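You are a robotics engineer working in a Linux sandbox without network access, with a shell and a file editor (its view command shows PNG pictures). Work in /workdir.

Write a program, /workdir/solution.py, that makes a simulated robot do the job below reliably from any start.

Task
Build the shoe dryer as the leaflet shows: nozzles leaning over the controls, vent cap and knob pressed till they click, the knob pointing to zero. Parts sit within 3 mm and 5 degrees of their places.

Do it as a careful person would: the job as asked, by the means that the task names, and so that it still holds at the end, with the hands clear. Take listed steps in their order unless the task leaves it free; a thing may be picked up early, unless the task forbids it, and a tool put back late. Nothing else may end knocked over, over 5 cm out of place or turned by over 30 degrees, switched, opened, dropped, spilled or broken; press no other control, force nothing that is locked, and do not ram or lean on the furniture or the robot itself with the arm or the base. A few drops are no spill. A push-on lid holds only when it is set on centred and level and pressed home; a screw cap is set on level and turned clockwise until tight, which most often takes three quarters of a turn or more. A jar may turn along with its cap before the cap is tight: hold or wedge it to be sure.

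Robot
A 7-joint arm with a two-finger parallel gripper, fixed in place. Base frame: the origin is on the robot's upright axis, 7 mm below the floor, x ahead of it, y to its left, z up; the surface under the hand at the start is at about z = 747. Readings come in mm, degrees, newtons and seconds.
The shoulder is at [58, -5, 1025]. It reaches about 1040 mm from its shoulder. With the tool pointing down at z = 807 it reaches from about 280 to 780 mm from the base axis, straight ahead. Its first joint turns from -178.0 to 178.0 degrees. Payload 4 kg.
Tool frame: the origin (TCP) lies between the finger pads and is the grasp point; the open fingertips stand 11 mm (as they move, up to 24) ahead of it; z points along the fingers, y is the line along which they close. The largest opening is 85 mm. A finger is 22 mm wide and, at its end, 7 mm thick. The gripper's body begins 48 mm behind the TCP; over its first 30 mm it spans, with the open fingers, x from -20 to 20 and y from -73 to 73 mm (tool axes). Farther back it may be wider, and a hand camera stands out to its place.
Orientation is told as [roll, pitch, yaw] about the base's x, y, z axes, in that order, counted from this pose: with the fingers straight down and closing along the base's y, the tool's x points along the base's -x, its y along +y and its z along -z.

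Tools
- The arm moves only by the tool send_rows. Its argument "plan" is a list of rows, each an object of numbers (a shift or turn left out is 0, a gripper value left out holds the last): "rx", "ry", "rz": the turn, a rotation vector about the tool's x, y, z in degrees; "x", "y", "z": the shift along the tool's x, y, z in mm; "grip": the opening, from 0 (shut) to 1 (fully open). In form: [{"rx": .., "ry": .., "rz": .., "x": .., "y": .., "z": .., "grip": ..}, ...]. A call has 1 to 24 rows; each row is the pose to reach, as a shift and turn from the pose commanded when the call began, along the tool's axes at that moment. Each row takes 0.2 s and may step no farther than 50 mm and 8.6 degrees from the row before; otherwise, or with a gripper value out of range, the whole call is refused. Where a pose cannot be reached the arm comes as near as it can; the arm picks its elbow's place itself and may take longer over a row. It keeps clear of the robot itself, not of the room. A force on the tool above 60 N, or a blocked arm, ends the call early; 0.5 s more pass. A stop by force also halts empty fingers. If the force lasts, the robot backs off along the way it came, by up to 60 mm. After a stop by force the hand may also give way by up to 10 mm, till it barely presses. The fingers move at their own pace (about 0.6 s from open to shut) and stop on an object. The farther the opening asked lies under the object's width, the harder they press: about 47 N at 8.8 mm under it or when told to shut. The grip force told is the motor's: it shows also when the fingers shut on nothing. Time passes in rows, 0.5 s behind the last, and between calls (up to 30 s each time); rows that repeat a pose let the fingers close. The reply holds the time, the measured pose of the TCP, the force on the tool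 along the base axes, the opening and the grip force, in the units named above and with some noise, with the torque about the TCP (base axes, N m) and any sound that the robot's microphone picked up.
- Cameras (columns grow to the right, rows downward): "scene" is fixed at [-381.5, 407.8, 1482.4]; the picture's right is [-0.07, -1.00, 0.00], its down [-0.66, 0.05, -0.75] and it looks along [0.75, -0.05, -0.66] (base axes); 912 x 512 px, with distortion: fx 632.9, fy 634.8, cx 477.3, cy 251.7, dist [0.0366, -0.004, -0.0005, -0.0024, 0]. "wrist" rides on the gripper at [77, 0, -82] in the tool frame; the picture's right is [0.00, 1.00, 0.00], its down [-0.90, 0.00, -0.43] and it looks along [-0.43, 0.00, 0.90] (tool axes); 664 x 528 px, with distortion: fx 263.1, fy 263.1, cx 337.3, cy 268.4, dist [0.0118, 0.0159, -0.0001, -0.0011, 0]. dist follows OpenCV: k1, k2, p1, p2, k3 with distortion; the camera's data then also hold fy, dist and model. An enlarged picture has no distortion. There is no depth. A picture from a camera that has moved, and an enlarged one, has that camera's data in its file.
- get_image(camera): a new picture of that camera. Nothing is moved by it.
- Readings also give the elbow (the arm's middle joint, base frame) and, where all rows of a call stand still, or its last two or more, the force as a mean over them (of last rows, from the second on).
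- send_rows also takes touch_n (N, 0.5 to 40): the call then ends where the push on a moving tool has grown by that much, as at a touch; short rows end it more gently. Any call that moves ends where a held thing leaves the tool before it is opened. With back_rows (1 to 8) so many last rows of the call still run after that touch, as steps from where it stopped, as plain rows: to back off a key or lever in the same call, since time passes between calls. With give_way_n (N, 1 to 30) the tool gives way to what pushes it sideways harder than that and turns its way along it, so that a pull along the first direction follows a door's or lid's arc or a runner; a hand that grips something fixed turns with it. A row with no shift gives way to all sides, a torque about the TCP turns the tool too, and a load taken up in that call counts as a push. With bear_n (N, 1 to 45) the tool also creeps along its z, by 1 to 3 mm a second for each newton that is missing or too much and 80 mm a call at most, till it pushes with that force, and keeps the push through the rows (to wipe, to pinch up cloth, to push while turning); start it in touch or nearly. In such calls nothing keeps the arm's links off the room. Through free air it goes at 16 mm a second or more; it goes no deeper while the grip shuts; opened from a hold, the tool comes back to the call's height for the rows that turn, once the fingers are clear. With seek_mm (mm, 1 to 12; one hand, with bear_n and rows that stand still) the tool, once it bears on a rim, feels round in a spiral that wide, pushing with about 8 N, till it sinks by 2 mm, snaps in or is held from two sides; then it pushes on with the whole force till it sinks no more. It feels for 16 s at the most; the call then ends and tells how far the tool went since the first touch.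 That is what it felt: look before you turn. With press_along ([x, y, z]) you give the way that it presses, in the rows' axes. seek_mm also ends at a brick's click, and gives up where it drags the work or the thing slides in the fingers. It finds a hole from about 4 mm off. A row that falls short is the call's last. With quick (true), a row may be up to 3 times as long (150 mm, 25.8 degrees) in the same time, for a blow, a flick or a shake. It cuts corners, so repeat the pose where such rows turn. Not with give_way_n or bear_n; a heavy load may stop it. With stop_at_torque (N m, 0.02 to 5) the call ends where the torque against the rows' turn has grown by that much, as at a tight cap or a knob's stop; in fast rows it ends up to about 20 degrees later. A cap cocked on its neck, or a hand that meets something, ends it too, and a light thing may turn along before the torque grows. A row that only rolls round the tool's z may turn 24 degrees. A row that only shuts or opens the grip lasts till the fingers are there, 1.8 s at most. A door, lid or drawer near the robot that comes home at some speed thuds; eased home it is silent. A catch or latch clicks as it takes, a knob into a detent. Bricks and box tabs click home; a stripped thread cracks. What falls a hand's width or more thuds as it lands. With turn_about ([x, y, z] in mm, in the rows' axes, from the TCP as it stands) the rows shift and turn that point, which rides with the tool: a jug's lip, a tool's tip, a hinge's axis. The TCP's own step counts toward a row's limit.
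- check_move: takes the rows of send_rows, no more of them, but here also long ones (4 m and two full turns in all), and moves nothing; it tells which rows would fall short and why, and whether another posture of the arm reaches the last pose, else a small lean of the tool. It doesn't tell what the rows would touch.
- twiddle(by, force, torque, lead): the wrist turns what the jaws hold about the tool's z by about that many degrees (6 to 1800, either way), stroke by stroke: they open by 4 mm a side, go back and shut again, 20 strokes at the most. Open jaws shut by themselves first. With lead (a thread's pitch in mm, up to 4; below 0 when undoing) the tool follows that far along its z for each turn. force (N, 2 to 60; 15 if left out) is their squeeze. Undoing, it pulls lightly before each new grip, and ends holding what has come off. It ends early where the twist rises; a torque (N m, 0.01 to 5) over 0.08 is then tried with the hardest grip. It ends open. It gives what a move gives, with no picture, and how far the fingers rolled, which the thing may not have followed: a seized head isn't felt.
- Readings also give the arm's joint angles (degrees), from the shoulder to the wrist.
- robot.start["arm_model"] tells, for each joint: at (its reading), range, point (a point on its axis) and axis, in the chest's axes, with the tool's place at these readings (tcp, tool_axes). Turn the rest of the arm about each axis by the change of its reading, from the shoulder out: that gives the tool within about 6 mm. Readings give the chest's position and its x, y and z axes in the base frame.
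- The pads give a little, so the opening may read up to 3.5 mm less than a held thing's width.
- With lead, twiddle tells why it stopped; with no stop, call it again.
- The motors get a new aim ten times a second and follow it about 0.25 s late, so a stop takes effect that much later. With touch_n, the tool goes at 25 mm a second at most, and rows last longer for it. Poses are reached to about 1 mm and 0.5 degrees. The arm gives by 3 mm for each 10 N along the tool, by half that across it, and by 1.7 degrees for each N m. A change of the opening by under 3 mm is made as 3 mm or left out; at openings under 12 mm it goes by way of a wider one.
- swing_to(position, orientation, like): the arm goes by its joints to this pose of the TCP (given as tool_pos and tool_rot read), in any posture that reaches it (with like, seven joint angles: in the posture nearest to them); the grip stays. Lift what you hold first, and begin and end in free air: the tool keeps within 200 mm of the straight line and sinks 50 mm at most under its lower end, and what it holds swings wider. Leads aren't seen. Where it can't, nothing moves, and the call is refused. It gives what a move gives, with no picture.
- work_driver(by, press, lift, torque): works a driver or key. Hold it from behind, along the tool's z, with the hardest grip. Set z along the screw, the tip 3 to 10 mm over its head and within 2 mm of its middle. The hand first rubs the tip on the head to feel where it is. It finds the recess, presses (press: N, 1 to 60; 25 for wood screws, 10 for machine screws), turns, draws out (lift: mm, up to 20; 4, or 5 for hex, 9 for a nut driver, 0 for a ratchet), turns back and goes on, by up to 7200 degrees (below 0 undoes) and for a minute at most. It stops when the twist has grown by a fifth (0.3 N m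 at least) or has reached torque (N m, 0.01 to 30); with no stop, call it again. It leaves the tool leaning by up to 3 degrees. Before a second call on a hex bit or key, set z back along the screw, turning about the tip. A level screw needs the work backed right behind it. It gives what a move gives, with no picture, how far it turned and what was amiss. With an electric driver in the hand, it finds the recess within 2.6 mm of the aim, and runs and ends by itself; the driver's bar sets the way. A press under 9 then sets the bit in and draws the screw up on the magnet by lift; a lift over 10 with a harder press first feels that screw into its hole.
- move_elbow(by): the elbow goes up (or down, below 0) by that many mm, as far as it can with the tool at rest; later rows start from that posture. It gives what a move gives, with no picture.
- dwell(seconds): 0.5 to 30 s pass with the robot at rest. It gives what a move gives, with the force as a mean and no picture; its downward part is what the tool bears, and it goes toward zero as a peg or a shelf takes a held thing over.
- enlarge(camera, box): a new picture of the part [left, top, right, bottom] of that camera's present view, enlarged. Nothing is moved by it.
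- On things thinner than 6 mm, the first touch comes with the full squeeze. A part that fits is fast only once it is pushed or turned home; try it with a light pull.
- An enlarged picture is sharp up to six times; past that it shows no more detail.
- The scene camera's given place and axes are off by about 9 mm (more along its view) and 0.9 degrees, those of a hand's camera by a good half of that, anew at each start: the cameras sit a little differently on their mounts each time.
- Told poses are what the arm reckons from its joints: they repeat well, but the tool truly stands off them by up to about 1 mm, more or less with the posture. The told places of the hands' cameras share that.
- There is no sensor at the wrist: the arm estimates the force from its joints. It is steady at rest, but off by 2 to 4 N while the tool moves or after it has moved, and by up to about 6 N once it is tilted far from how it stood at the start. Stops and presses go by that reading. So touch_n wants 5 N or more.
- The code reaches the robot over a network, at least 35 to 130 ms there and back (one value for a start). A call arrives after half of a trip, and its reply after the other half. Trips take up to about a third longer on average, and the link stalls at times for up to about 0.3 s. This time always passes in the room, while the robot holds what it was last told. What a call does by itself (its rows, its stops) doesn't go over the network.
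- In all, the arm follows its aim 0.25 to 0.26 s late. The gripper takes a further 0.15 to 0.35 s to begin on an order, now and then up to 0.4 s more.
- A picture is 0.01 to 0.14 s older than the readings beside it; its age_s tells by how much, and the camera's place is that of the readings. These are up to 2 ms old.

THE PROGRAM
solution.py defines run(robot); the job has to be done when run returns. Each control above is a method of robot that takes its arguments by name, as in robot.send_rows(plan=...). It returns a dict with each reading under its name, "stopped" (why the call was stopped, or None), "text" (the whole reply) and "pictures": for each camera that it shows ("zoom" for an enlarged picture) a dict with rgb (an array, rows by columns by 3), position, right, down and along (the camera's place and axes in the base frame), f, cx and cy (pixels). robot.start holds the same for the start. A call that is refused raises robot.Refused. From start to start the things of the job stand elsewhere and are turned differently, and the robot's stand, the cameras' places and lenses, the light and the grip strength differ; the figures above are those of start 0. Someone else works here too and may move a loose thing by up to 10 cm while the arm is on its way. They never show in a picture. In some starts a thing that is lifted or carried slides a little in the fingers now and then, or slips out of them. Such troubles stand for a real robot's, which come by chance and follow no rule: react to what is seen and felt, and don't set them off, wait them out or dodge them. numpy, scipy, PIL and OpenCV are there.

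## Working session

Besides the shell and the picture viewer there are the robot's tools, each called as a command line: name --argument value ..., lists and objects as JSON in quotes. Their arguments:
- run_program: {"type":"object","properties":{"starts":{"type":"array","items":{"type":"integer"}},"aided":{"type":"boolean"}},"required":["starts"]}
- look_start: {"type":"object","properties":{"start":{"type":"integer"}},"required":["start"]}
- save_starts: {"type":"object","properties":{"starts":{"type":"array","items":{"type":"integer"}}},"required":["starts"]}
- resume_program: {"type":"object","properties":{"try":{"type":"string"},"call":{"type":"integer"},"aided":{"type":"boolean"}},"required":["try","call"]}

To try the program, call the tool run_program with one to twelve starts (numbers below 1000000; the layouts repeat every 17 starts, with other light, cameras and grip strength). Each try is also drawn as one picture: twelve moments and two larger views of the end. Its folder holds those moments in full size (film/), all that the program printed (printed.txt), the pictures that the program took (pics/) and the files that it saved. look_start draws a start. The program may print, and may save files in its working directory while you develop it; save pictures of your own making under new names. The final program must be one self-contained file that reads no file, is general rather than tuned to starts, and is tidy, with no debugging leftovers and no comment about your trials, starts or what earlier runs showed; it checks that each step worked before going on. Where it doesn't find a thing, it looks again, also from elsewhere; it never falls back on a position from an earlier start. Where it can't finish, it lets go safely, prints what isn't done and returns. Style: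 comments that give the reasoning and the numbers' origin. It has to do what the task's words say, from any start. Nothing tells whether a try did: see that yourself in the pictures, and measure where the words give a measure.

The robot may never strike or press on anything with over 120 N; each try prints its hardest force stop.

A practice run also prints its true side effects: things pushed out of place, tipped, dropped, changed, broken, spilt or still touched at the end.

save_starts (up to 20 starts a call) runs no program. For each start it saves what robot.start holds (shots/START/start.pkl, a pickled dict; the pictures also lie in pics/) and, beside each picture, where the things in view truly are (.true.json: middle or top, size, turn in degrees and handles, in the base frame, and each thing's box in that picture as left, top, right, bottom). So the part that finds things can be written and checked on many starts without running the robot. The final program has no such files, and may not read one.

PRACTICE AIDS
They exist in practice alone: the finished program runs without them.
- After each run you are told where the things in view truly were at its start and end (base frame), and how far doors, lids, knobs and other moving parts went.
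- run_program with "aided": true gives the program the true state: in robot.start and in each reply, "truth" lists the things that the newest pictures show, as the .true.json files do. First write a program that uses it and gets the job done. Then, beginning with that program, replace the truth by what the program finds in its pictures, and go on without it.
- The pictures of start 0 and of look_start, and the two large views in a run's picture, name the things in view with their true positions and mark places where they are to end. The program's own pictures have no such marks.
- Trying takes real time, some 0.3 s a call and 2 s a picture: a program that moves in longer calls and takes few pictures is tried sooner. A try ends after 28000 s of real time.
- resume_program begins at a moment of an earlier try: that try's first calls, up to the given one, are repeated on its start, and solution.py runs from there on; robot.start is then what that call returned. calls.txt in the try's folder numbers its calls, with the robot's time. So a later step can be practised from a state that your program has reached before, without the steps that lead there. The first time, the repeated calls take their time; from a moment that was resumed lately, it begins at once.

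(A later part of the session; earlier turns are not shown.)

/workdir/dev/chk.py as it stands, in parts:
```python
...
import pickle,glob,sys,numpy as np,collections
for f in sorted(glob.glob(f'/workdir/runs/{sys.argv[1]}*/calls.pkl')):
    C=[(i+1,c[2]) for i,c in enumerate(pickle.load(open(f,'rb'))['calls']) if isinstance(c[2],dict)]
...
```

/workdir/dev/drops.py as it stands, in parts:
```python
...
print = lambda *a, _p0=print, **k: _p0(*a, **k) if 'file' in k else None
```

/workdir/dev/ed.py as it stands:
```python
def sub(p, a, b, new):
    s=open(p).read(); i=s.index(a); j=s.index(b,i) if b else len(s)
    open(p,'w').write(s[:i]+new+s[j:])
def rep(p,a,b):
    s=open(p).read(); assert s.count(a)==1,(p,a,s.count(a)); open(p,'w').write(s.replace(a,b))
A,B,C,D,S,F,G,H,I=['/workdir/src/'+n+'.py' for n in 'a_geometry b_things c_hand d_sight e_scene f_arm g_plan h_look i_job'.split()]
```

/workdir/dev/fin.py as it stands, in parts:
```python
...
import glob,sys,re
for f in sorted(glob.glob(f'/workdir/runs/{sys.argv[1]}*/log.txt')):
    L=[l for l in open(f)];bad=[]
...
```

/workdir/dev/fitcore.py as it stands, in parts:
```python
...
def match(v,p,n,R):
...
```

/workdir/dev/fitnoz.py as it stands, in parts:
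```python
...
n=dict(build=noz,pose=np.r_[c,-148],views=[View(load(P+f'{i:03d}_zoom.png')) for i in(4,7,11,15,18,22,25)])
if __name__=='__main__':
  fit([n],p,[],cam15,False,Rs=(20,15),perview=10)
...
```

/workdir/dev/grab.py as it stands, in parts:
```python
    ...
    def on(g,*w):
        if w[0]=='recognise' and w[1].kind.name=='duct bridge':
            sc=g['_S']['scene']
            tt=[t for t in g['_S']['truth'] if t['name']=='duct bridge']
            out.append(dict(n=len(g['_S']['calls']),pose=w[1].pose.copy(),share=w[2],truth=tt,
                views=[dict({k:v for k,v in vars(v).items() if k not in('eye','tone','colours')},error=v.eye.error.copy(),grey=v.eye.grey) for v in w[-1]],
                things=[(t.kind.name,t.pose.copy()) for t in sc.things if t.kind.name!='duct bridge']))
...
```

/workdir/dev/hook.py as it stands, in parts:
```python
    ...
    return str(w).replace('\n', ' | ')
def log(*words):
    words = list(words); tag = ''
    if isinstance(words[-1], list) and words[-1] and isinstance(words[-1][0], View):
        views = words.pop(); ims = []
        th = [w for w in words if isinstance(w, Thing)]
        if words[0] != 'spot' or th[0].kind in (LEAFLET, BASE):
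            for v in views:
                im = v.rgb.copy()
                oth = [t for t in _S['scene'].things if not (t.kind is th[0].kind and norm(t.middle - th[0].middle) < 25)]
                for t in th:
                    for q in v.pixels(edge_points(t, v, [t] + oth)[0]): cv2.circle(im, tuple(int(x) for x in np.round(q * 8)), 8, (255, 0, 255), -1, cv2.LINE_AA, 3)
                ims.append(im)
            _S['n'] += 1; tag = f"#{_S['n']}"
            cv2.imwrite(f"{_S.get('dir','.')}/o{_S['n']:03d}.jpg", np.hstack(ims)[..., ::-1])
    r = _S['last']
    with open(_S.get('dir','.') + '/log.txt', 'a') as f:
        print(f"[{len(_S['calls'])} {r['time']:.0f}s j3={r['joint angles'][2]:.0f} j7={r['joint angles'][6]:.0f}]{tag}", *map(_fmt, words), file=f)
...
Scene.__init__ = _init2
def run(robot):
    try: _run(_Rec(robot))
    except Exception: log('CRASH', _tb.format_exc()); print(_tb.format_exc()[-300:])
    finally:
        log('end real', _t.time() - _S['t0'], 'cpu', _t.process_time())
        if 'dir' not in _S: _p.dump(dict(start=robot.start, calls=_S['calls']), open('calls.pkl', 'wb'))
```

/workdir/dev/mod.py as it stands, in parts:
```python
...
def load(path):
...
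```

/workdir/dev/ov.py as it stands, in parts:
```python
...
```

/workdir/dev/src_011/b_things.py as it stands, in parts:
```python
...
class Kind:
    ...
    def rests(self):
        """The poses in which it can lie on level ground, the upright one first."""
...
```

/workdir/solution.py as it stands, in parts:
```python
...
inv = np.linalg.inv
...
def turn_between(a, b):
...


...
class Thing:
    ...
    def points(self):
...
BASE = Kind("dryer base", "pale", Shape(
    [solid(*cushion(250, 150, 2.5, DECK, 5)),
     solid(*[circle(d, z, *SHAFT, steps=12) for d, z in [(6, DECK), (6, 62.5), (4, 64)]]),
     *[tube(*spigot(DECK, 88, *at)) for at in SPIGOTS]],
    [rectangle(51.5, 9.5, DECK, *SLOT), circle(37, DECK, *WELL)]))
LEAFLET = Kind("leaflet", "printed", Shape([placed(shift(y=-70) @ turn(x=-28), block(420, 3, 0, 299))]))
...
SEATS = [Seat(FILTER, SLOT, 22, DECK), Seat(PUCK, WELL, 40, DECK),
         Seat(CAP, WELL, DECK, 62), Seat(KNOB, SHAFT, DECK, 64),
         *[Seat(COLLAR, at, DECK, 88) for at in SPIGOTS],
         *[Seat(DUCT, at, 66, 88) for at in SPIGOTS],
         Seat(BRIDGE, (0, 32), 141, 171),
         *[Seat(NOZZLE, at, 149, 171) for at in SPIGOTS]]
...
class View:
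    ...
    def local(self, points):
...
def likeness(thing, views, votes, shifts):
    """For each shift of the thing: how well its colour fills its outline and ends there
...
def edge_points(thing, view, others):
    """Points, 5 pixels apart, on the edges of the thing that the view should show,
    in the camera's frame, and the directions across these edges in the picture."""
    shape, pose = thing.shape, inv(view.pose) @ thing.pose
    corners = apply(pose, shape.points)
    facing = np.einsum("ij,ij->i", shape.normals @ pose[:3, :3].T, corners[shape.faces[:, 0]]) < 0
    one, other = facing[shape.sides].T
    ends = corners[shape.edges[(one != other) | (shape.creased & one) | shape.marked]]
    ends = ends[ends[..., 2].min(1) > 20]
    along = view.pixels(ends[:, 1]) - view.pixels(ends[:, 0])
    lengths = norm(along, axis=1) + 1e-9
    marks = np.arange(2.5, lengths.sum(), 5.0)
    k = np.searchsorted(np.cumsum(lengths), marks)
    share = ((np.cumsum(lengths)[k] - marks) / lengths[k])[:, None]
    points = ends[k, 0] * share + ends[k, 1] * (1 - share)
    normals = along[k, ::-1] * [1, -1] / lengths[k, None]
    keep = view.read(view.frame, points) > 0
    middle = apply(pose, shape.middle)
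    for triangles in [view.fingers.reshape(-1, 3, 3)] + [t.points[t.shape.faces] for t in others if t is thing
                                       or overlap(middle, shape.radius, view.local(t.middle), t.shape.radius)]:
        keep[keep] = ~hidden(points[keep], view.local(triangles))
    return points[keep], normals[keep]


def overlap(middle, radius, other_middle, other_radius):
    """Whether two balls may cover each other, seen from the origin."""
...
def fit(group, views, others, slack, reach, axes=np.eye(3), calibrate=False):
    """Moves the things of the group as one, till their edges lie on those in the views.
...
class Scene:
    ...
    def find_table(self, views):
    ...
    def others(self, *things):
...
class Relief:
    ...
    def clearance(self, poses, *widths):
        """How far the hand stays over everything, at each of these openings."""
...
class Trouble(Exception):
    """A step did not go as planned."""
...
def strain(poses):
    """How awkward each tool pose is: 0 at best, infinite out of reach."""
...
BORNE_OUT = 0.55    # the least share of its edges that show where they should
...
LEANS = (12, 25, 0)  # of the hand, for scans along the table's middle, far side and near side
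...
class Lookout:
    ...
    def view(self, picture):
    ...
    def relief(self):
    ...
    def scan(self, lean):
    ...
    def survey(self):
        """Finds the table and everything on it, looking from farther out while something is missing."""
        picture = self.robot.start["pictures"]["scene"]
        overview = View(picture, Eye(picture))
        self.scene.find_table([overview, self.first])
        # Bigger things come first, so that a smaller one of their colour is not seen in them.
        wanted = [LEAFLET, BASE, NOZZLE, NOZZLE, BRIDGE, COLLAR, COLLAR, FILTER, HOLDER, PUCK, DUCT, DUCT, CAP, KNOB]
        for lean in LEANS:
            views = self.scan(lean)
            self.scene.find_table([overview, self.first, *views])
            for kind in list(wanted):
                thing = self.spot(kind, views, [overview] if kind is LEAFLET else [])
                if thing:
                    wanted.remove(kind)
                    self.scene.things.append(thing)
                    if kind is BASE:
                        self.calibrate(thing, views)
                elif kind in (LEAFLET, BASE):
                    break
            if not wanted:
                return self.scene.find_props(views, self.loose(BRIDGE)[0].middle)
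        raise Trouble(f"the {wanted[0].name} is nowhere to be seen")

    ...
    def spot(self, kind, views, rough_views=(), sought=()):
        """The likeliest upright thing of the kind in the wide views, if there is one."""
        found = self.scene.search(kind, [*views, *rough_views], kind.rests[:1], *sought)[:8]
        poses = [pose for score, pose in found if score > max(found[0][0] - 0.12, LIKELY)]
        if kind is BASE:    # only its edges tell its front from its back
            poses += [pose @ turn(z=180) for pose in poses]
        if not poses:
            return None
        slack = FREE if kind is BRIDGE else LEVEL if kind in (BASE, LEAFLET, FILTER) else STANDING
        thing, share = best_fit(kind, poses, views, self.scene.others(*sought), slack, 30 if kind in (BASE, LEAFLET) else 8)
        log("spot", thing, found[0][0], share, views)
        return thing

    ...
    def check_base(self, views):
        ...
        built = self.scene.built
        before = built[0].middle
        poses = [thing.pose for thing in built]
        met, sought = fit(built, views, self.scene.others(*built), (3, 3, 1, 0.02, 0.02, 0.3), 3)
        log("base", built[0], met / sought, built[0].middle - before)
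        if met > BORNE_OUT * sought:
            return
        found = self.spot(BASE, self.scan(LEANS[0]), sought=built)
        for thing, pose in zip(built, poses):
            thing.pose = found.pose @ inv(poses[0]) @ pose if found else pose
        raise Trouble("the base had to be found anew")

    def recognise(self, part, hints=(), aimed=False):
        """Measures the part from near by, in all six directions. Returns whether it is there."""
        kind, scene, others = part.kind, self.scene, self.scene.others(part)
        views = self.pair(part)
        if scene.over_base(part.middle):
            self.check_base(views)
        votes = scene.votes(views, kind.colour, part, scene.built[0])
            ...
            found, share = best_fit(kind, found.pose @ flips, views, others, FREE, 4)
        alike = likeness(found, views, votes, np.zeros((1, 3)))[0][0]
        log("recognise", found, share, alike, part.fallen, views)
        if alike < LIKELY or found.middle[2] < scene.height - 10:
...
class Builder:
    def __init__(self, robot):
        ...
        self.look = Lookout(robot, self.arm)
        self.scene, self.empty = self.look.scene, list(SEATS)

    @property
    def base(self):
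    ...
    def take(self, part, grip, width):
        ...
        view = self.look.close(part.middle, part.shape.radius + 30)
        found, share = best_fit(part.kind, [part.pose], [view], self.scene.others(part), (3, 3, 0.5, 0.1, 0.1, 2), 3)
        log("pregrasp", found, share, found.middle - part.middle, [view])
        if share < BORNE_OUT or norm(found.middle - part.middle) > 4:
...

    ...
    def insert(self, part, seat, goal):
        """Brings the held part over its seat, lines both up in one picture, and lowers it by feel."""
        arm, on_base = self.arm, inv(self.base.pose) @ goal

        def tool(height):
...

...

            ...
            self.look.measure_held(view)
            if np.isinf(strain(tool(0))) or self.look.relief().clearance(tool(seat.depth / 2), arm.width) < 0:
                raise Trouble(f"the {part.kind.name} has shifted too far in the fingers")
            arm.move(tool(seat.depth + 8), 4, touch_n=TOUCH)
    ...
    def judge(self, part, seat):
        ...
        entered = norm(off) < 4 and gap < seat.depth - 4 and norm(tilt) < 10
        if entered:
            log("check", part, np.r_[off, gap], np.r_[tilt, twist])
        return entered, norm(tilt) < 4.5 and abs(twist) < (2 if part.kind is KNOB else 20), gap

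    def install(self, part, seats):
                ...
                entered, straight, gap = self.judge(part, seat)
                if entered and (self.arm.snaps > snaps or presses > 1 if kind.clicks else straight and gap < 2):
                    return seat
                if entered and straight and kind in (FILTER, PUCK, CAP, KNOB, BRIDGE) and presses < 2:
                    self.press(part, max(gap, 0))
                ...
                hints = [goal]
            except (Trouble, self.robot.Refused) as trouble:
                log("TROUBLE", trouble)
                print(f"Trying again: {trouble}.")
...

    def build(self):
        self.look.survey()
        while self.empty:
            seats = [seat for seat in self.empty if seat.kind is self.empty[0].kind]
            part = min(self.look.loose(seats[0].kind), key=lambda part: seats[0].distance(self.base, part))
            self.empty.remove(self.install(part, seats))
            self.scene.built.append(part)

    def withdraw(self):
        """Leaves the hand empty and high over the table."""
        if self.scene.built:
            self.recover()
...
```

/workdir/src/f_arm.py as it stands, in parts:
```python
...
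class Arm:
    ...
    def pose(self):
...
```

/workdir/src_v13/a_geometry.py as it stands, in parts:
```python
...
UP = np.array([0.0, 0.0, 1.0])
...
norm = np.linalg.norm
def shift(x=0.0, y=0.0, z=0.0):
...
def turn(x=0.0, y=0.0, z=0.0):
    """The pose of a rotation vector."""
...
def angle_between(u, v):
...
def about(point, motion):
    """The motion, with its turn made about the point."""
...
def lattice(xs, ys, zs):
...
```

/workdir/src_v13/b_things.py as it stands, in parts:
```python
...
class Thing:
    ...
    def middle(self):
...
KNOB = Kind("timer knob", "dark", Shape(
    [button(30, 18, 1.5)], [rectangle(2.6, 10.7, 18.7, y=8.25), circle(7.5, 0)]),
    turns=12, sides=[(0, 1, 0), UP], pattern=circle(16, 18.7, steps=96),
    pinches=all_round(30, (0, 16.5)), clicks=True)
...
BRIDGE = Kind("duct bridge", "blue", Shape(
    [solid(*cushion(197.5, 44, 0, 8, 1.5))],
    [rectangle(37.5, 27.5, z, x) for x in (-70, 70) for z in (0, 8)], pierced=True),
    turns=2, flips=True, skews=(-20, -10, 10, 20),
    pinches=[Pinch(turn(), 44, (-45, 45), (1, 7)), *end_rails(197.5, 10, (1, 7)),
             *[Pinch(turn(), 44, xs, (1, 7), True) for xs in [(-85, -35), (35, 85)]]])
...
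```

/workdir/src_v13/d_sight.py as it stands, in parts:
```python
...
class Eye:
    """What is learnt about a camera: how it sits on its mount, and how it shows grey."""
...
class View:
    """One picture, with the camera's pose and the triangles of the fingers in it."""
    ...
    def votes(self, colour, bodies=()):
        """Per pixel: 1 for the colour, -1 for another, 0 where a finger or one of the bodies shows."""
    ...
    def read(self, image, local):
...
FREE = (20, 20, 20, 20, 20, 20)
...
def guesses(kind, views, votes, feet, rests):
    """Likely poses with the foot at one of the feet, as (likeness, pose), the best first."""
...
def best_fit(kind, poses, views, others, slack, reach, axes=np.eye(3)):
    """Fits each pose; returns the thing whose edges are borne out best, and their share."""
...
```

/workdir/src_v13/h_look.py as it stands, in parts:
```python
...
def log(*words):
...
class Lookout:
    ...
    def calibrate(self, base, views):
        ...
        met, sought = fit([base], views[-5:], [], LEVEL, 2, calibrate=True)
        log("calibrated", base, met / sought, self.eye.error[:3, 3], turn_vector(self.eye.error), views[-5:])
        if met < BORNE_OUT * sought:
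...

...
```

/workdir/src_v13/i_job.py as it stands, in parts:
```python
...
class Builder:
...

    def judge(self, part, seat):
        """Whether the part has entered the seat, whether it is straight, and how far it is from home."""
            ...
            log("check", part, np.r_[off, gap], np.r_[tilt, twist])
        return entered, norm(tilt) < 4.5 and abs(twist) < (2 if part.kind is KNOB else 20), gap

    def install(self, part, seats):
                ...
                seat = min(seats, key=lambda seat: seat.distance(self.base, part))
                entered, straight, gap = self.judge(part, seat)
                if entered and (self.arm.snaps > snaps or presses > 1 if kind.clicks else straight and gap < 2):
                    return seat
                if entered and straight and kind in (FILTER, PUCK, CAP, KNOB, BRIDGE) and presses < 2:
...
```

```bash
cd /workdir && cat dev/drops.py dev/mod.py | head -120
```

```text
# ---- dev: drop parts on purpose to exercise the recovery ----
_follow = Arm.follow
_D = dict(rng=None, done=set(), p=0.35)
def _follow2(s, poses, width=None, **o):
    if _D['rng'] is None: _D['rng'] = np.random.default_rng(int(_t.time()*1000) % 100000 + int(np.asarray(s.robot.start['pictures']['wrist']['rgb']).sum()))
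    if s.held and not o and len(poses) > 8 and id(s.held) not in _D['done']:
        _D['done'].add(id(s.held))
        if _D['rng'].random() < _D['p']:
            k = _D['rng'].integers(2, len(poses) - 2)
            _follow(s, poses[:k]); part, s.held = s.held, None
            _follow(s, poses[k:k + 3], s.width + 14)
            part.fallen = True
            raise Trouble(f"the {part.kind.name} DROPPED")
    return _follow(s, poses, width, **o)
Arm.follow = _follow2
_install = Builder.install
def _install2(s, part, seats):
    try: return _install(s, part, seats)
    except Trouble as t: log('FAILED', t, part); s.recover(); return seats[0]
Builder.install = _install2
_plan = plan_move
def plan_move(part, seats, relief, **k):
    r = _plan(part, seats, relief, **k)
    if not r:
        sc = relief.scene
        _p.dump(dict(things=[(t.kind.name, t.pose) for t in sc.things], part=sc.things.index(part), built=[sc.things.index(t) for t in sc.built], seats=seats, height=sc.height, sides=sc.sides, table=sc.table, props=sc.props), open(f"noroom{len(_S['calls'])}.pkl", 'wb'))
    return r
print = lambda *a, _p0=print, **k: _p0(*a, **k) if 'file' in k else None
import glob,pickle,json,time,sys
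from PIL import Image
def load_src(upto='z'):
    g={}
    for f in sorted(glob.glob('/workdir/src/*.py')):
        if f.split('/')[-1][0]<=upto: exec(compile(open(f).read(),f,'exec'),g)
    return g
G=load_src();globals().update({k:v for k,v in G.items() if not k.startswith('__')})
KINDS={k.name:k for k in G.values() if isinstance(k,Kind)}
def load(path):
    d=json.load(open(path[:-4]+'.json'));d['rgb']=np.array(Image.open(path).convert('RGB'));return d
def true_thing(t):
    k=KINDS[t['name']];R=turn(z=t['yaw']);c=np.array(t['centre'])-apply(R,k.shape.middle);c[2]=t['foot_top_z'][0]
    return Thing(k,shift(*c)@R)
def wview(pic,eye,width=85):
    v=View(pic,eye);v.fingers=apply(v.told@inv(CAMERA),finger_triangles(width));return v
def draw(v,things,others=(),fingers=False,r=8):
    im=v.rgb.copy()
    if fingers:
        m=v.votes('table',[])==0;im[m]=im[m]*.7+np.array([0,60,70])
    for t in things:
        p,n=edge_points(t,v,[*things,*others])
        for q in v.pixels(p): cv2.circle(im,tuple(int(x) for x in np.round(q*8)),r,(255,0,255),-1,cv2.LINE_AA,3)
    return im
def sheet(ims,cols=3,sc=1.,out='/workdir/pics/m.png'):
    ims=[cv2.resize(i,None,fx=sc,fy=sc,interpolation=cv2.INTER_AREA) for i in ims]
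    while len(ims)%cols: ims.append(ims[0]*0)
    Image.fromarray(np.vstack([np.hstack(ims[i:i+cols]) for i in range(0,len(ims),cols)])).save(out)
PAL=dict(table=(40,90,40),green=(0,255,0),blue=(0,0,255),wood=(200,160,90),orange=(255,80,0),pale=(255,255,255),dark=(0,0,0))
def classes(v):
    im=v.rgb*0
    for k,c in PAL.items(): im[v.colours[k]]=c
    im[v.colours['pale']&v.colours['dark']]=(150,150,150)
    return im
def load_scene(f):
    d=pickle.load(open(f,'rb'));sc=Scene();sc.things=[Thing(KINDS[n],p) for n,p in d['things']];sc.built=[sc.things[i] for i in d['built']]
    sc.height,sc.sides,sc.table,sc.props=d['height'],d['sides'],d['table'],d['props']
    return sc,sc.things[d['part']],d['seats']
def topview(sc,p,tools=(),R=170,S=1.4):
    im=np.full((int(2*R*S),int(2*R*S),3),(60,110,60),np.uint8);c=p.middle;L=[]
    for t in sc.things:
        q=apply(t.pose,t.shape.cloud);col=np.array((255,60,60) if t is p else (200,200,200));L.append(np.c_[q,col*(0.45+0.55*np.clip((q[:,2:]-sc.height)/100,0,1))])
    L.append(np.c_[sc.props,np.tile((200,160,60),(len(sc.props),1))])
    for T,w in tools: q=apply(T,box_points(finger_boxes(w),3));L.append(np.c_[q,np.tile((60,60,255),(len(q),1))])
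    L=np.vstack(L);L=L[(np.abs(L[:,:2]-c[:2])<R).all(1)];L=L[np.argsort(L[:,2])]
    for x,y,z,*col in L: cv2.circle(im,(int((c[1]-y+R)*S),int((c[0]-x+R)*S)),2,tuple(map(int,col)),-1)
    return im
def true_scene(s):
    T={}
    for f in glob.glob(f'/workdir/shots/{s}/pics/*.true.json'):
        t=json.load(open(f));t=t if isinstance(t,list) else t['things']
        for x in t:
            if x['name'] in KINDS: T[(x['name'],*x['centre'])]=x
    sc=Scene();sc.things=[true_thing(t) for t in T.values()];base=[t for t in sc.things if t.kind is BASE][0];sc.height=base.pose[2,3];sc.built=[base]
    P=pickle.load(open(f'/workdir/shots/{s}/start.pkl','rb'))['pictures'];sc.find_table([View(P['scene'],Eye(P['scene'])),wview(P['wrist'],Eye(P['wrist']))])
    return sc,base
def chain(sc,p,seats,tools=None):
    out=[]
    for i in range(7):
        r=plan_move(p,seats,Relief(sc,p),direct=p.kind is not KNOB or p.pose[2,2]>.999)
        if r:
            g,w,goal,last=r;out.append(f"{w:g}:{angle_between((p.pose@g)[:3,2],-UP):.0f}>{angle_between((goal@g)[:3,2],-UP):.0f}");p.pose=goal
            if last: return out
        else:
            try: a,b=plan_shove(p,sc)
            except Trouble as t: break
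            out.append(f'shove{norm((b-a)[:2,3]):.0f}');p.pose=shift(*.85*(b-a)[:2,3])@p.pose
    return out+['FAIL']
```

```bash
cd /workdir && cat > dev/t11.py <<'EOF'
"""bridge recognition on recorded pairs"""
from mod import *
import re,os
def cases():
    out=[]
    for f in sorted(glob.glob('/workdir/runs/01[23]_*')):
        L=open(f+'/log.txt').read().splitlines();d=pickle.load(open(f+'/calls.pkl','rb'))
        cal=[l for l in L if 'calibrated' in l][0];a,b=[json.loads(x) for x in re.findall(r'\[[^\[\]]*\]',cal)[-2:]]
        for l in L:
            m=re.match(r'\[(\d+) .*recognise duct bridge@(\[.*?\]) yaw(\S+) tilt(\S+) ERR(\[.*?\]) \S+ t(\d+) (\S+) \S+ (\S+)',l)
            if not m or norm(json.loads(m[5]))>50: continue
            n=int(m[1]);R=[c[2] for c in d['calls'][:n] if c[0]=='enlarge'][-2:]
            T=R[-1]['truth']+R[0]['truth'];t=[x for x in T if x['name']=='duct bridge'][0]
            out.append(dict(name=f.split('/')[-1]+':'+m[1],pics=[{**r['pictures']['zoom']} for r in R],first=d['start']['pictures']['wrist'],err=(a,b),t=t,T=T,mid=json.loads(m[2]),yaw=float(m[3]),old=l[l.index('tilt'):],fallen=m[8]=='True'))
    return out
if not os.path.exists('/tmp/brc.pkl'): pickle.dump(cases(),open('/tmp/brc.pkl','wb'))
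C=pickle.load(open('/tmp/brc.pkl','rb'))
def views_of(c):
    eye=Eye(c['first']);eye.error=shift(*c['err'][0])@turn(*c['err'][1])
    return [View({**p,'rgb':cv2.imdecode(p['rgb'],1)},eye) for p in c['pics']]
if __name__=='__main__':
    print(len(C),C[0]['t'])
EOF
python dev/t11.py
```

```text
72 {'name': 'duct bridge', 'centre': [449.0, 253.0, 754.0], 'size': [198.0, 44.0, 8.0], 'yaw': -56.0, 'tilt': 4, 'foot_top_z': [742.0, 765.0]}
```

```bash
cd /workdir && cat > dev/t12.py <<'EOF'
from t11 import *
rng=np.random.default_rng(int(sys.argv[1]));k=BRIDGE;E=[]
for c in C:
    t=c['t']
    if 35<t['tilt']<145 or t['centre'][2]>800: continue
    views=views_of(c);votes=[v.votes('blue') for v in views]
    part=Thing(k,shift(*np.array(t['centre'])+rng.normal(0,[3,3,4]))@turn(z=t['yaw']+rng.normal(0,2))@turn(x=rng.normal(0,10))@shift(*-k.shape.middle))
    span=np.arange(-15,16,2.5);feet=lattice(part.middle[0]+span,part.middle[1]+span,[t['foot_top_z'][0]])
    poses=[p for _,p in guesses(k,views,votes,feet,k.rests[:1])[:3]]
    poses+=[poses[0]@about(k.shape.middle,shift(z=9)@turn(x=r)) for r in(-26,0,26)]
    f,s=best_fit(k,[part.pose,*poses],views,[],FREE,6)
    def e(f): 
        a=angle_between(f.pose[:3,2],UP);return norm(f.middle-t['centre']),abs(min(a,180-a)-min(t['tilt'],180-t['tilt']))
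    t0=time.time();g,s2=f,s
    for _ in range(2):
        if s2>0.9: break
        moves=[np.eye(4)]+[about(k.shape.middle,m) for q in(-1,1) for m in (shift(x=10*q),shift(y=5*q),shift(z=6*q),turn(x=12*q))]
        g,s2=best_fit(k,g.pose@moves,views,[],FREE,4)
    E.append([*e(f),*e(g)])
    if max(e(f)+e(g))>2.2: print(c['name'],'%.1f %.1f'%e(f),'%.2f'%s,'-> %.1f %.1f'%e(g),'%.2f'%s2,'%.1fs'%(time.time()-t0))
print(np.mean(E,0),np.max(E,0))
EOF
export OMP_NUM_THREADS=1 OPENBLAS_NUM_THREADS=1; python dev/t12.py 0 > /tmp/a.txt & cd /workdir; python dev/t12.py 1; wait; cat /tmp/a.txt
```

```text
012_start20:210 2.4 1.0 0.88 -> 1.0 0.2 0.98 0.2s
012_start21:223 2.5 0.1 0.90 -> 2.5 0.1 0.90 0.4s
012_start22:227 2.3 0.6 0.75 -> 2.3 0.6 0.75 0.3s
012_start23:231 3.8 1.6 0.45 -> 0.7 0.1 0.96 0.2s
012_start25:221 2.0 3.0 0.88 -> 2.0 2.9 0.89 0.3s
012_start27:239 2.5 4.2 0.64 -> 1.2 1.0 1.00 0.2s
012_start27:281 35.7 15.0 0.35 -> 30.2 15.7 0.39 0.3s
012_start28:223 5.8 0.7 0.63 -> 8.0 0.7 0.69 0.3s
012_start30:228 1.4 3.0 0.76 -> 0.9 0.1 0.79 0.4s
013_start34:291 1.4 9.8 0.60 -> 0.4 0.0 0.98 0.2s
013_start35:370 2.4 5.7 0.65 -> 2.4 0.3 0.67 0.4s
013_start39:300 3.1 0.2 0.81 -> 3.1 0.2 0.81 0.4s
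013_start39:315 1.2 9.0 0.74 -> 0.7 0.9 0.81 0.4s
013_start40:309 12.2 11.3 0.44 -> 22.0 46.2 0.58 0.3s
013_start40:325 2.6 0.7 0.96 -> 2.6 0.7 0.96 0.0s
[2.80682152 1.98030701 2.7797855  2.08411847] [35.70094628 14.96723668 30.15675392 46.21758743]
012_start20:210 7.4 2.7 0.62 -> 1.6 5.1 0.69 0.3s
012_start21:223 2.5 0.1 0.90 -> 2.5 0.1 0.90 0.0s
012_start22:227 2.3 0.6 0.75 -> 2.3 0.5 0.75 0.3s
012_start23:231 3.6 1.6 0.45 -> 0.7 0.1 0.96 0.2s
012_start25:221 2.0 3.0 0.89 -> 2.0 2.9 0.89 0.3s
012_start27:281 30.2 13.7 0.36 -> 32.6 16.1 0.38 0.3s
012_start28:223 3.2 1.4 0.63 -> 6.0 0.7 0.65 0.4s
013_start35:370 5.5 1.9 0.68 -> 5.5 2.0 0.69 0.3s
013_start39:300 3.1 0.2 0.80 -> 3.1 0.2 0.81 0.4s
013_start39:315 1.3 8.9 0.73 -> 0.7 0.9 0.82 0.4s
013_start40:309 2.9 6.8 0.68 -> 2.9 6.8 0.68 0.4s
013_start40:325 2.6 0.7 0.96 -> 2.6 0.7 0.96 0.0s
013_start41:245 2.3 1.4 0.80 -> 1.1 0.2 0.98 0.2s
013_start46:276 8.7 2.5 0.55 -> 1.0 0.1 0.91 0.3s
[2.72492483 1.47417832 2.38478396 1.23332576] [30.23271985 13.70396972 32.60405889 16.11790455]
```

```bash
cd /workdir && python dev/ov.py 012 28:50 20:46 && cp pics/m.png pics/m1.png && python dev/ov.py 013 35:77 40:67 && python -c "
from PIL import Image
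a,b=Image.open('pics/m1.png'),Image.open('pics/m.png');print(a.size,b.size)
m=Image.new('RGB',(max(a.width,b.width),a.height+b.height));m.paste(a,(0,0));m.paste(b,(0,a.height));m.save('pics/m.png')"
```

```text
(1856, 368) (1856, 368)
```

View /workdir/pics/m.png

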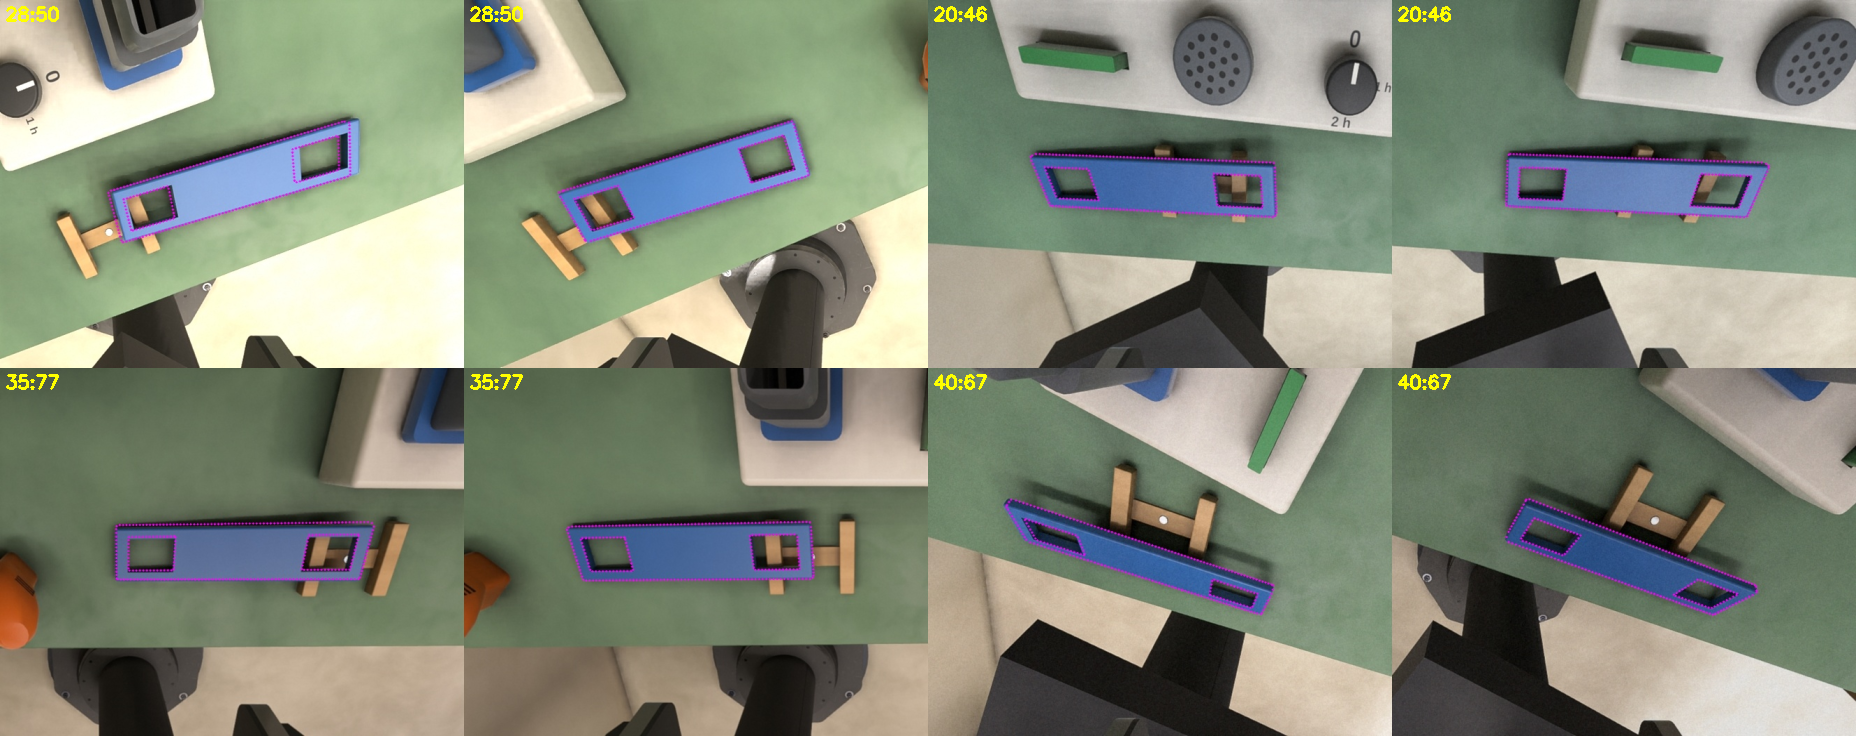

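```bash
cd /workdir && python - <<'EOF'
s=open('dev/t12.py').read()
a=s.index("    for _ in range(2):");b=s.index("    E.append")
s=s[:a]+'''    for _ in range(2):
        if s2>0.9: break
        moves=[about(k.shape.middle,shift(0,y,z)@turn(x=r)) for y,z,r in lattice((0,-3,3),(0,-5,5),(0,-10,10))]+[shift(x=-10),shift(x=10)]
        g,s2=best_fit(k,g.pose@moves,views,[],FREE,float(sys.argv[2]))
'''+s[b:]
open('dev/t12.py','w').write(s)
EOF
export OMP_NUM_THREADS=1 OPENBLAS_NUM_THREADS=1; python dev/t12.py 0 2.5 > /tmp/a.txt & cd /workdir; python dev/t12.py 1 2.5; wait; cat /tmp/a.txt
```

```text
012_start20:210 2.4 1.0 0.88 -> 1.0 0.2 0.98 0.4s
012_start21:223 2.5 0.1 0.90 -> 2.5 0.1 0.90 0.8s
012_start22:227 2.3 0.6 0.75 -> 1.9 0.9 0.77 0.8s
012_start23:231 3.8 1.6 0.45 -> 0.7 0.1 0.96 0.4s
012_start25:221 2.0 3.0 0.88 -> 1.8 1.8 0.90 0.4s
012_start27:239 2.5 4.2 0.64 -> 1.2 1.0 1.00 0.4s
012_start27:281 35.7 15.0 0.35 -> 42.3 13.0 0.42 0.7s
012_start28:223 5.8 0.7 0.63 -> 7.2 0.7 0.71 0.8s
012_start30:228 1.4 3.0 0.76 -> 0.9 0.2 0.79 0.8s
013_start34:291 1.4 9.8 0.60 -> 0.5 0.0 0.97 0.4s
013_start35:370 2.4 5.7 0.65 -> 2.4 0.3 0.67 0.7s
013_start39:300 3.1 0.2 0.81 -> 3.9 0.2 0.85 0.7s
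013_start39:315 1.2 9.0 0.74 -> 0.8 0.9 0.82 0.8s
013_start40:309 12.2 11.3 0.44 -> 21.6 46.0 0.57 0.7s
013_start40:325 2.6 0.7 0.96 -> 2.6 0.7 0.96 0.0s
[2.80682152 1.98030701 3.06868892 1.983318  ] [35.70094628 14.96723668 42.26992151 45.95456195]
012_start20:210 7.4 2.7 0.62 -> 1.1 0.3 0.95 0.4s
012_start21:223 2.5 0.1 0.90 -> 2.5 0.1 0.90 0.0s
012_start22:227 2.3 0.6 0.75 -> 1.9 0.9 0.77 0.8s
012_start23:231 3.6 1.6 0.45 -> 0.7 0.1 0.95 0.4s
012_start25:221 2.0 3.0 0.89 -> 2.0 3.0 0.89 0.9s
012_start27:281 30.2 13.7 0.36 -> 30.0 15.7 0.39 0.8s
012_start28:223 3.2 1.4 0.63 -> 1.2 0.2 0.67 0.8s
013_start35:370 5.5 1.9 0.68 -> 2.7 0.2 0.67 0.8s
013_start39:300 3.1 0.2 0.80 -> 3.9 0.2 0.85 0.7s
013_start39:315 1.3 8.9 0.73 -> 0.7 0.9 0.82 0.8s
013_start40:309 2.9 6.8 0.68 -> 3.8 0.1 0.90 0.4s
013_start40:325 2.6 0.7 0.96 -> 2.6 0.7 0.96 0.0s
013_start41:245 2.3 1.4 0.80 -> 1.1 0.2 0.98 0.4s
013_start46:276 8.7 2.5 0.55 -> 1.0 0.1 0.91 0.4s
[2.72492483 1.47417832 2.11361808 0.87087324] [30.23271985 13.70396972 29.95252519 15.70288303]
```

```bash
cd /workdir && cat > /tmp/e2.py <<'EOF'
import sys; sys.path.insert(0,'dev')
from ed import *
# --- sight
rep(D, '''    for triangles in [view.fingers.reshape(-1, 3, 3)] + [t.points[t.shape.faces] for t in others if t is thing
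                                       or overlap(middle, shape.radius, view.local(t.middle), t.shape.radius)]:
''', '''    screens = [other.points[other.shape.faces] for other in others
               if overlap(middle, shape.radius, view.local(other.middle), other.shape.radius)]
    for triangles in [view.fingers.reshape(-1, 3, 3), *screens]:
''')
# --- look
rep(H, '''        thing, share = best_fit(kind, poses, views, self.scene.others(*sought), slack, 30 if kind in (BASE, LEAFLET) else 8)
        log("spot", thing, found[0][0], share, views)
''', '''        reach = 30 if kind in (BASE, LEAFLET) else 8    # big things are sought on a coarser grid
        thing, _ = best_fit(kind, poses, views, self.scene.others(*sought), slack, reach)
        log("spot", thing, found[0][0], _, views)
''')
sub(H, '        before = built[0].middle\n', '    def recognise', '''        poses = [thing.pose for thing in built]
        met, sought = fit(built, views, self.scene.others(*built), (3, 3, 1, 0.02, 0.02, 0.3), 3)
        log("base", built[0], met / sought, (built[0].pose - poses[0])[:3, 3])
        if met > 0.75 * BORNE_OUT * sought:     # its soft edges, pale on pale, show less than others
            return
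        self.scene.mishaps.append(self.arm.target)
        found = self.spot(BASE, self.scan(LEANS[0]), sought=built)
        # The parts hide what tells its front from its back, so it is taken not to have been turned round.
        ways = [found.pose, found.pose @ turn(z=180)] if found else poses[:1]
        motion = min(ways, key=lambda pose: turn_between(pose, poses[0])) @ inv(poses[0])
        for thing, pose in zip(built, poses):
            thing.pose = motion @ pose
        raise Trouble("the base had to be found anew")

''')
rep(H, '''        alike = likeness(found, views, votes, np.zeros((1, 3)))[0][0]
        log("recognise"''', '''        for _ in range(2):
            if kind is BRIDGE and share < 0.9:      # its long edges are easily taken for each other or for its shadow's
                nudges = [about(kind.shape.middle, shift(0, y, z) @ turn(x=roll))
                          for y, z, roll in lattice((0, -3, 3), (0, -5, 5), (0, -10, 10))]
                found, share = best_fit(kind, found.pose @ [*nudges, shift(-10), shift(10)], views, others, FREE, 2.5)
        alike = likeness(found, views, votes, np.zeros((1, 3)))[0][0]
        log("recognise"''')
rep(H, '''        self.scene.find_table([overview, self.first])
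''', '''        self.scene.things, self.scene.built = [], []
        self.scene.find_table([overview, self.first])
''')
# --- job
rep(I, '''        found, share = best_fit(part.kind, [part.pose], [view], self.scene.others(part), (3, 3, 0.5, 0.1, 0.1, 2), 3)
''', '''        slack = (3, 3, 0.5, 0.1, 0.1, 2)    # one view from above tells neither height nor tilt
        found, share = best_fit(part.kind, [part.pose], [view], self.scene.others(part), slack, 3)
''')
rep(I, '''        arm, on_base = self.arm, inv(self.base.pose) @ goal
''', '''        arm, on_base, as_taken = self.arm, inv(self.base.pose) @ goal, self.arm.in_hand
''')
rep(I, '''            if np.isinf(strain(tool(0))) or self.look.relief().clearance(tool(seat.depth / 2), arm.width) < 0:
''', '''            slid = norm((arm.in_hand - as_taken)[:3, 3]) > 2.5 or turn_between(arm.in_hand, as_taken) > 5
            cramped = self.look.relief().clearance(tool(seat.depth / 2), arm.width) < 0
            if slid and (cramped or np.isinf(strain(tool(0)))):
''')
rep(I, '''                if entered and (self.arm.snaps > snaps or presses > 1 if kind.clicks else straight and gap < 2):
                    return seat
''', '''                clicked = self.arm.snaps > snaps
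                if entered and straight and (clicked if kind.clicks else gap < 2):
                    return seat
                if entered and kind.clicks and (clicked or presses == 2):   # it may be latched, so it is not pulled
                    self.faults.append(f"the {kind.name} " + ("sits askew" if clicked else "was not heard to click"))
                    return seat
''')
rep(I, '''        self.scene, self.empty = self.look.scene, list(SEATS)
''', '''        self.scene, self.empty, self.faults = self.look.scene, list(SEATS), []
        self.setbacks = (Trouble, robot.Refused, ValueError)    # the last from a fit with nothing to go on
''')
rep(I, '''            except (Trouble, self.robot.Refused) as trouble:
                log(''', '''            except self.setbacks as trouble:
                log(''')
sub(I, '    def build(self):', '        while self.empty:', '''    def build(self):
        for tries_left in (2, 1, 0):    # something may be moved in the midst of the survey
            try:
                self.look.survey()
                break
            except self.setbacks as trouble:
                if not tries_left:
                    raise
                log("TROUBLE", trouble)
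                print(f"Looking again: {trouble}.")
''')
sub(I, 'def run(robot):', None, '''def run(robot):
    builder = Builder(robot)
    for step in (builder.build, builder.withdraw):
        try:
            step()
        except Exception as trouble:    # whatever it is, the hand still has to let go and get clear
            log("CRASH", __import__("traceback").format_exc())
            print(f"Giving up: {trouble}.")
    undone = builder.faults + [f"the {seat.kind.name} is not fitted" for seat in builder.empty]
    print(f"Not done: {'; '.join(undone)}." if undone else "The shoe dryer is built.")
''')
EOF
python /tmp/e2.py && cat > build.sh <<'EOF'
#!/bin/bash
cd /workdir
if [ "$1" = final ]; then
  cat src/*.py | python -c "
import sys,re
s=sys.stdin.read().replace('def log(*words):\n    pass\n\n\n','')
sys.stdout.write(re.sub(r'(?m)^ +log\(.*\n','',s))" > solution.py
else cat src/*.py dev/hook.py $1 > solution.py; fi
python -c "import solution" && wc -l solution.py
EOF
python - <<'EOF'
import sys; sys.path.insert(0,'/workdir/dev')
from ed import *
rep(I,'''        if entered:
            log("check", part, np.r_[off, gap], np.r_[tilt, twist])
''','''        log("check" if entered else "loose", part, np.r_[off, gap], np.r_[tilt, twist])
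''')
s=open(A).read()
open(A,'w').write('''"""Builds the shoe dryer from its kit, in the leaflet's order.

The hand's camera scans the table, and a shape of each thing is fitted to the edges in
its pictures. Then each part goes through one loop: look at it closely, and do what it
needs next (take it to its seat, set it down for a better grip, push it out of a tight
spot, or press it home), till it is seen to sit right and, if it has a catch, was heard
to click. So a part that was moved, or has slid or dropped, needs no steps of its own.
"""

'''+s)
EOF
./build.sh final; grep -n "log(" solution.py | grep -v np.log; awk 'length>120{print FILENAME": "FNR": "length}' solution.py; python -m pyflakes solution.py 2>&1 | head; ./build.sh
```

```text
1775 solution.py
python3.13: No module named pyflakes
1853 solution.py
```

```bash
cd /workdir && python - <<'EOF'
import sys; sys.path.insert(0,'/workdir/dev')
from ed import *
rep(I,'def judge(self, part, seat):','def judge(self, part, seat, clicked):')
rep(I,'''        return entered, norm(tilt) < 4.5 and abs(twist) < (2 if part.kind is KNOB else 20), gap
''','''        # The task allows 5 degrees; a knob that is still loose is set anew at 2. Other parts
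        # are round or keyed, and need only be the right way round.
        play = 20 if part.kind is not KNOB else 4.5 if clicked else 2
        return entered, norm(tilt) < 4.5 and abs(twist) < play, gap
''')
rep(I,'''                entered, straight, gap = self.judge(part, seat)
                clicked = self.arm.snaps > snaps
''','''                clicked = self.arm.snaps > snaps
                entered, straight, gap = self.judge(part, seat, clicked)
''')
EOF
./build.sh
```

```text
1856 solution.py
```

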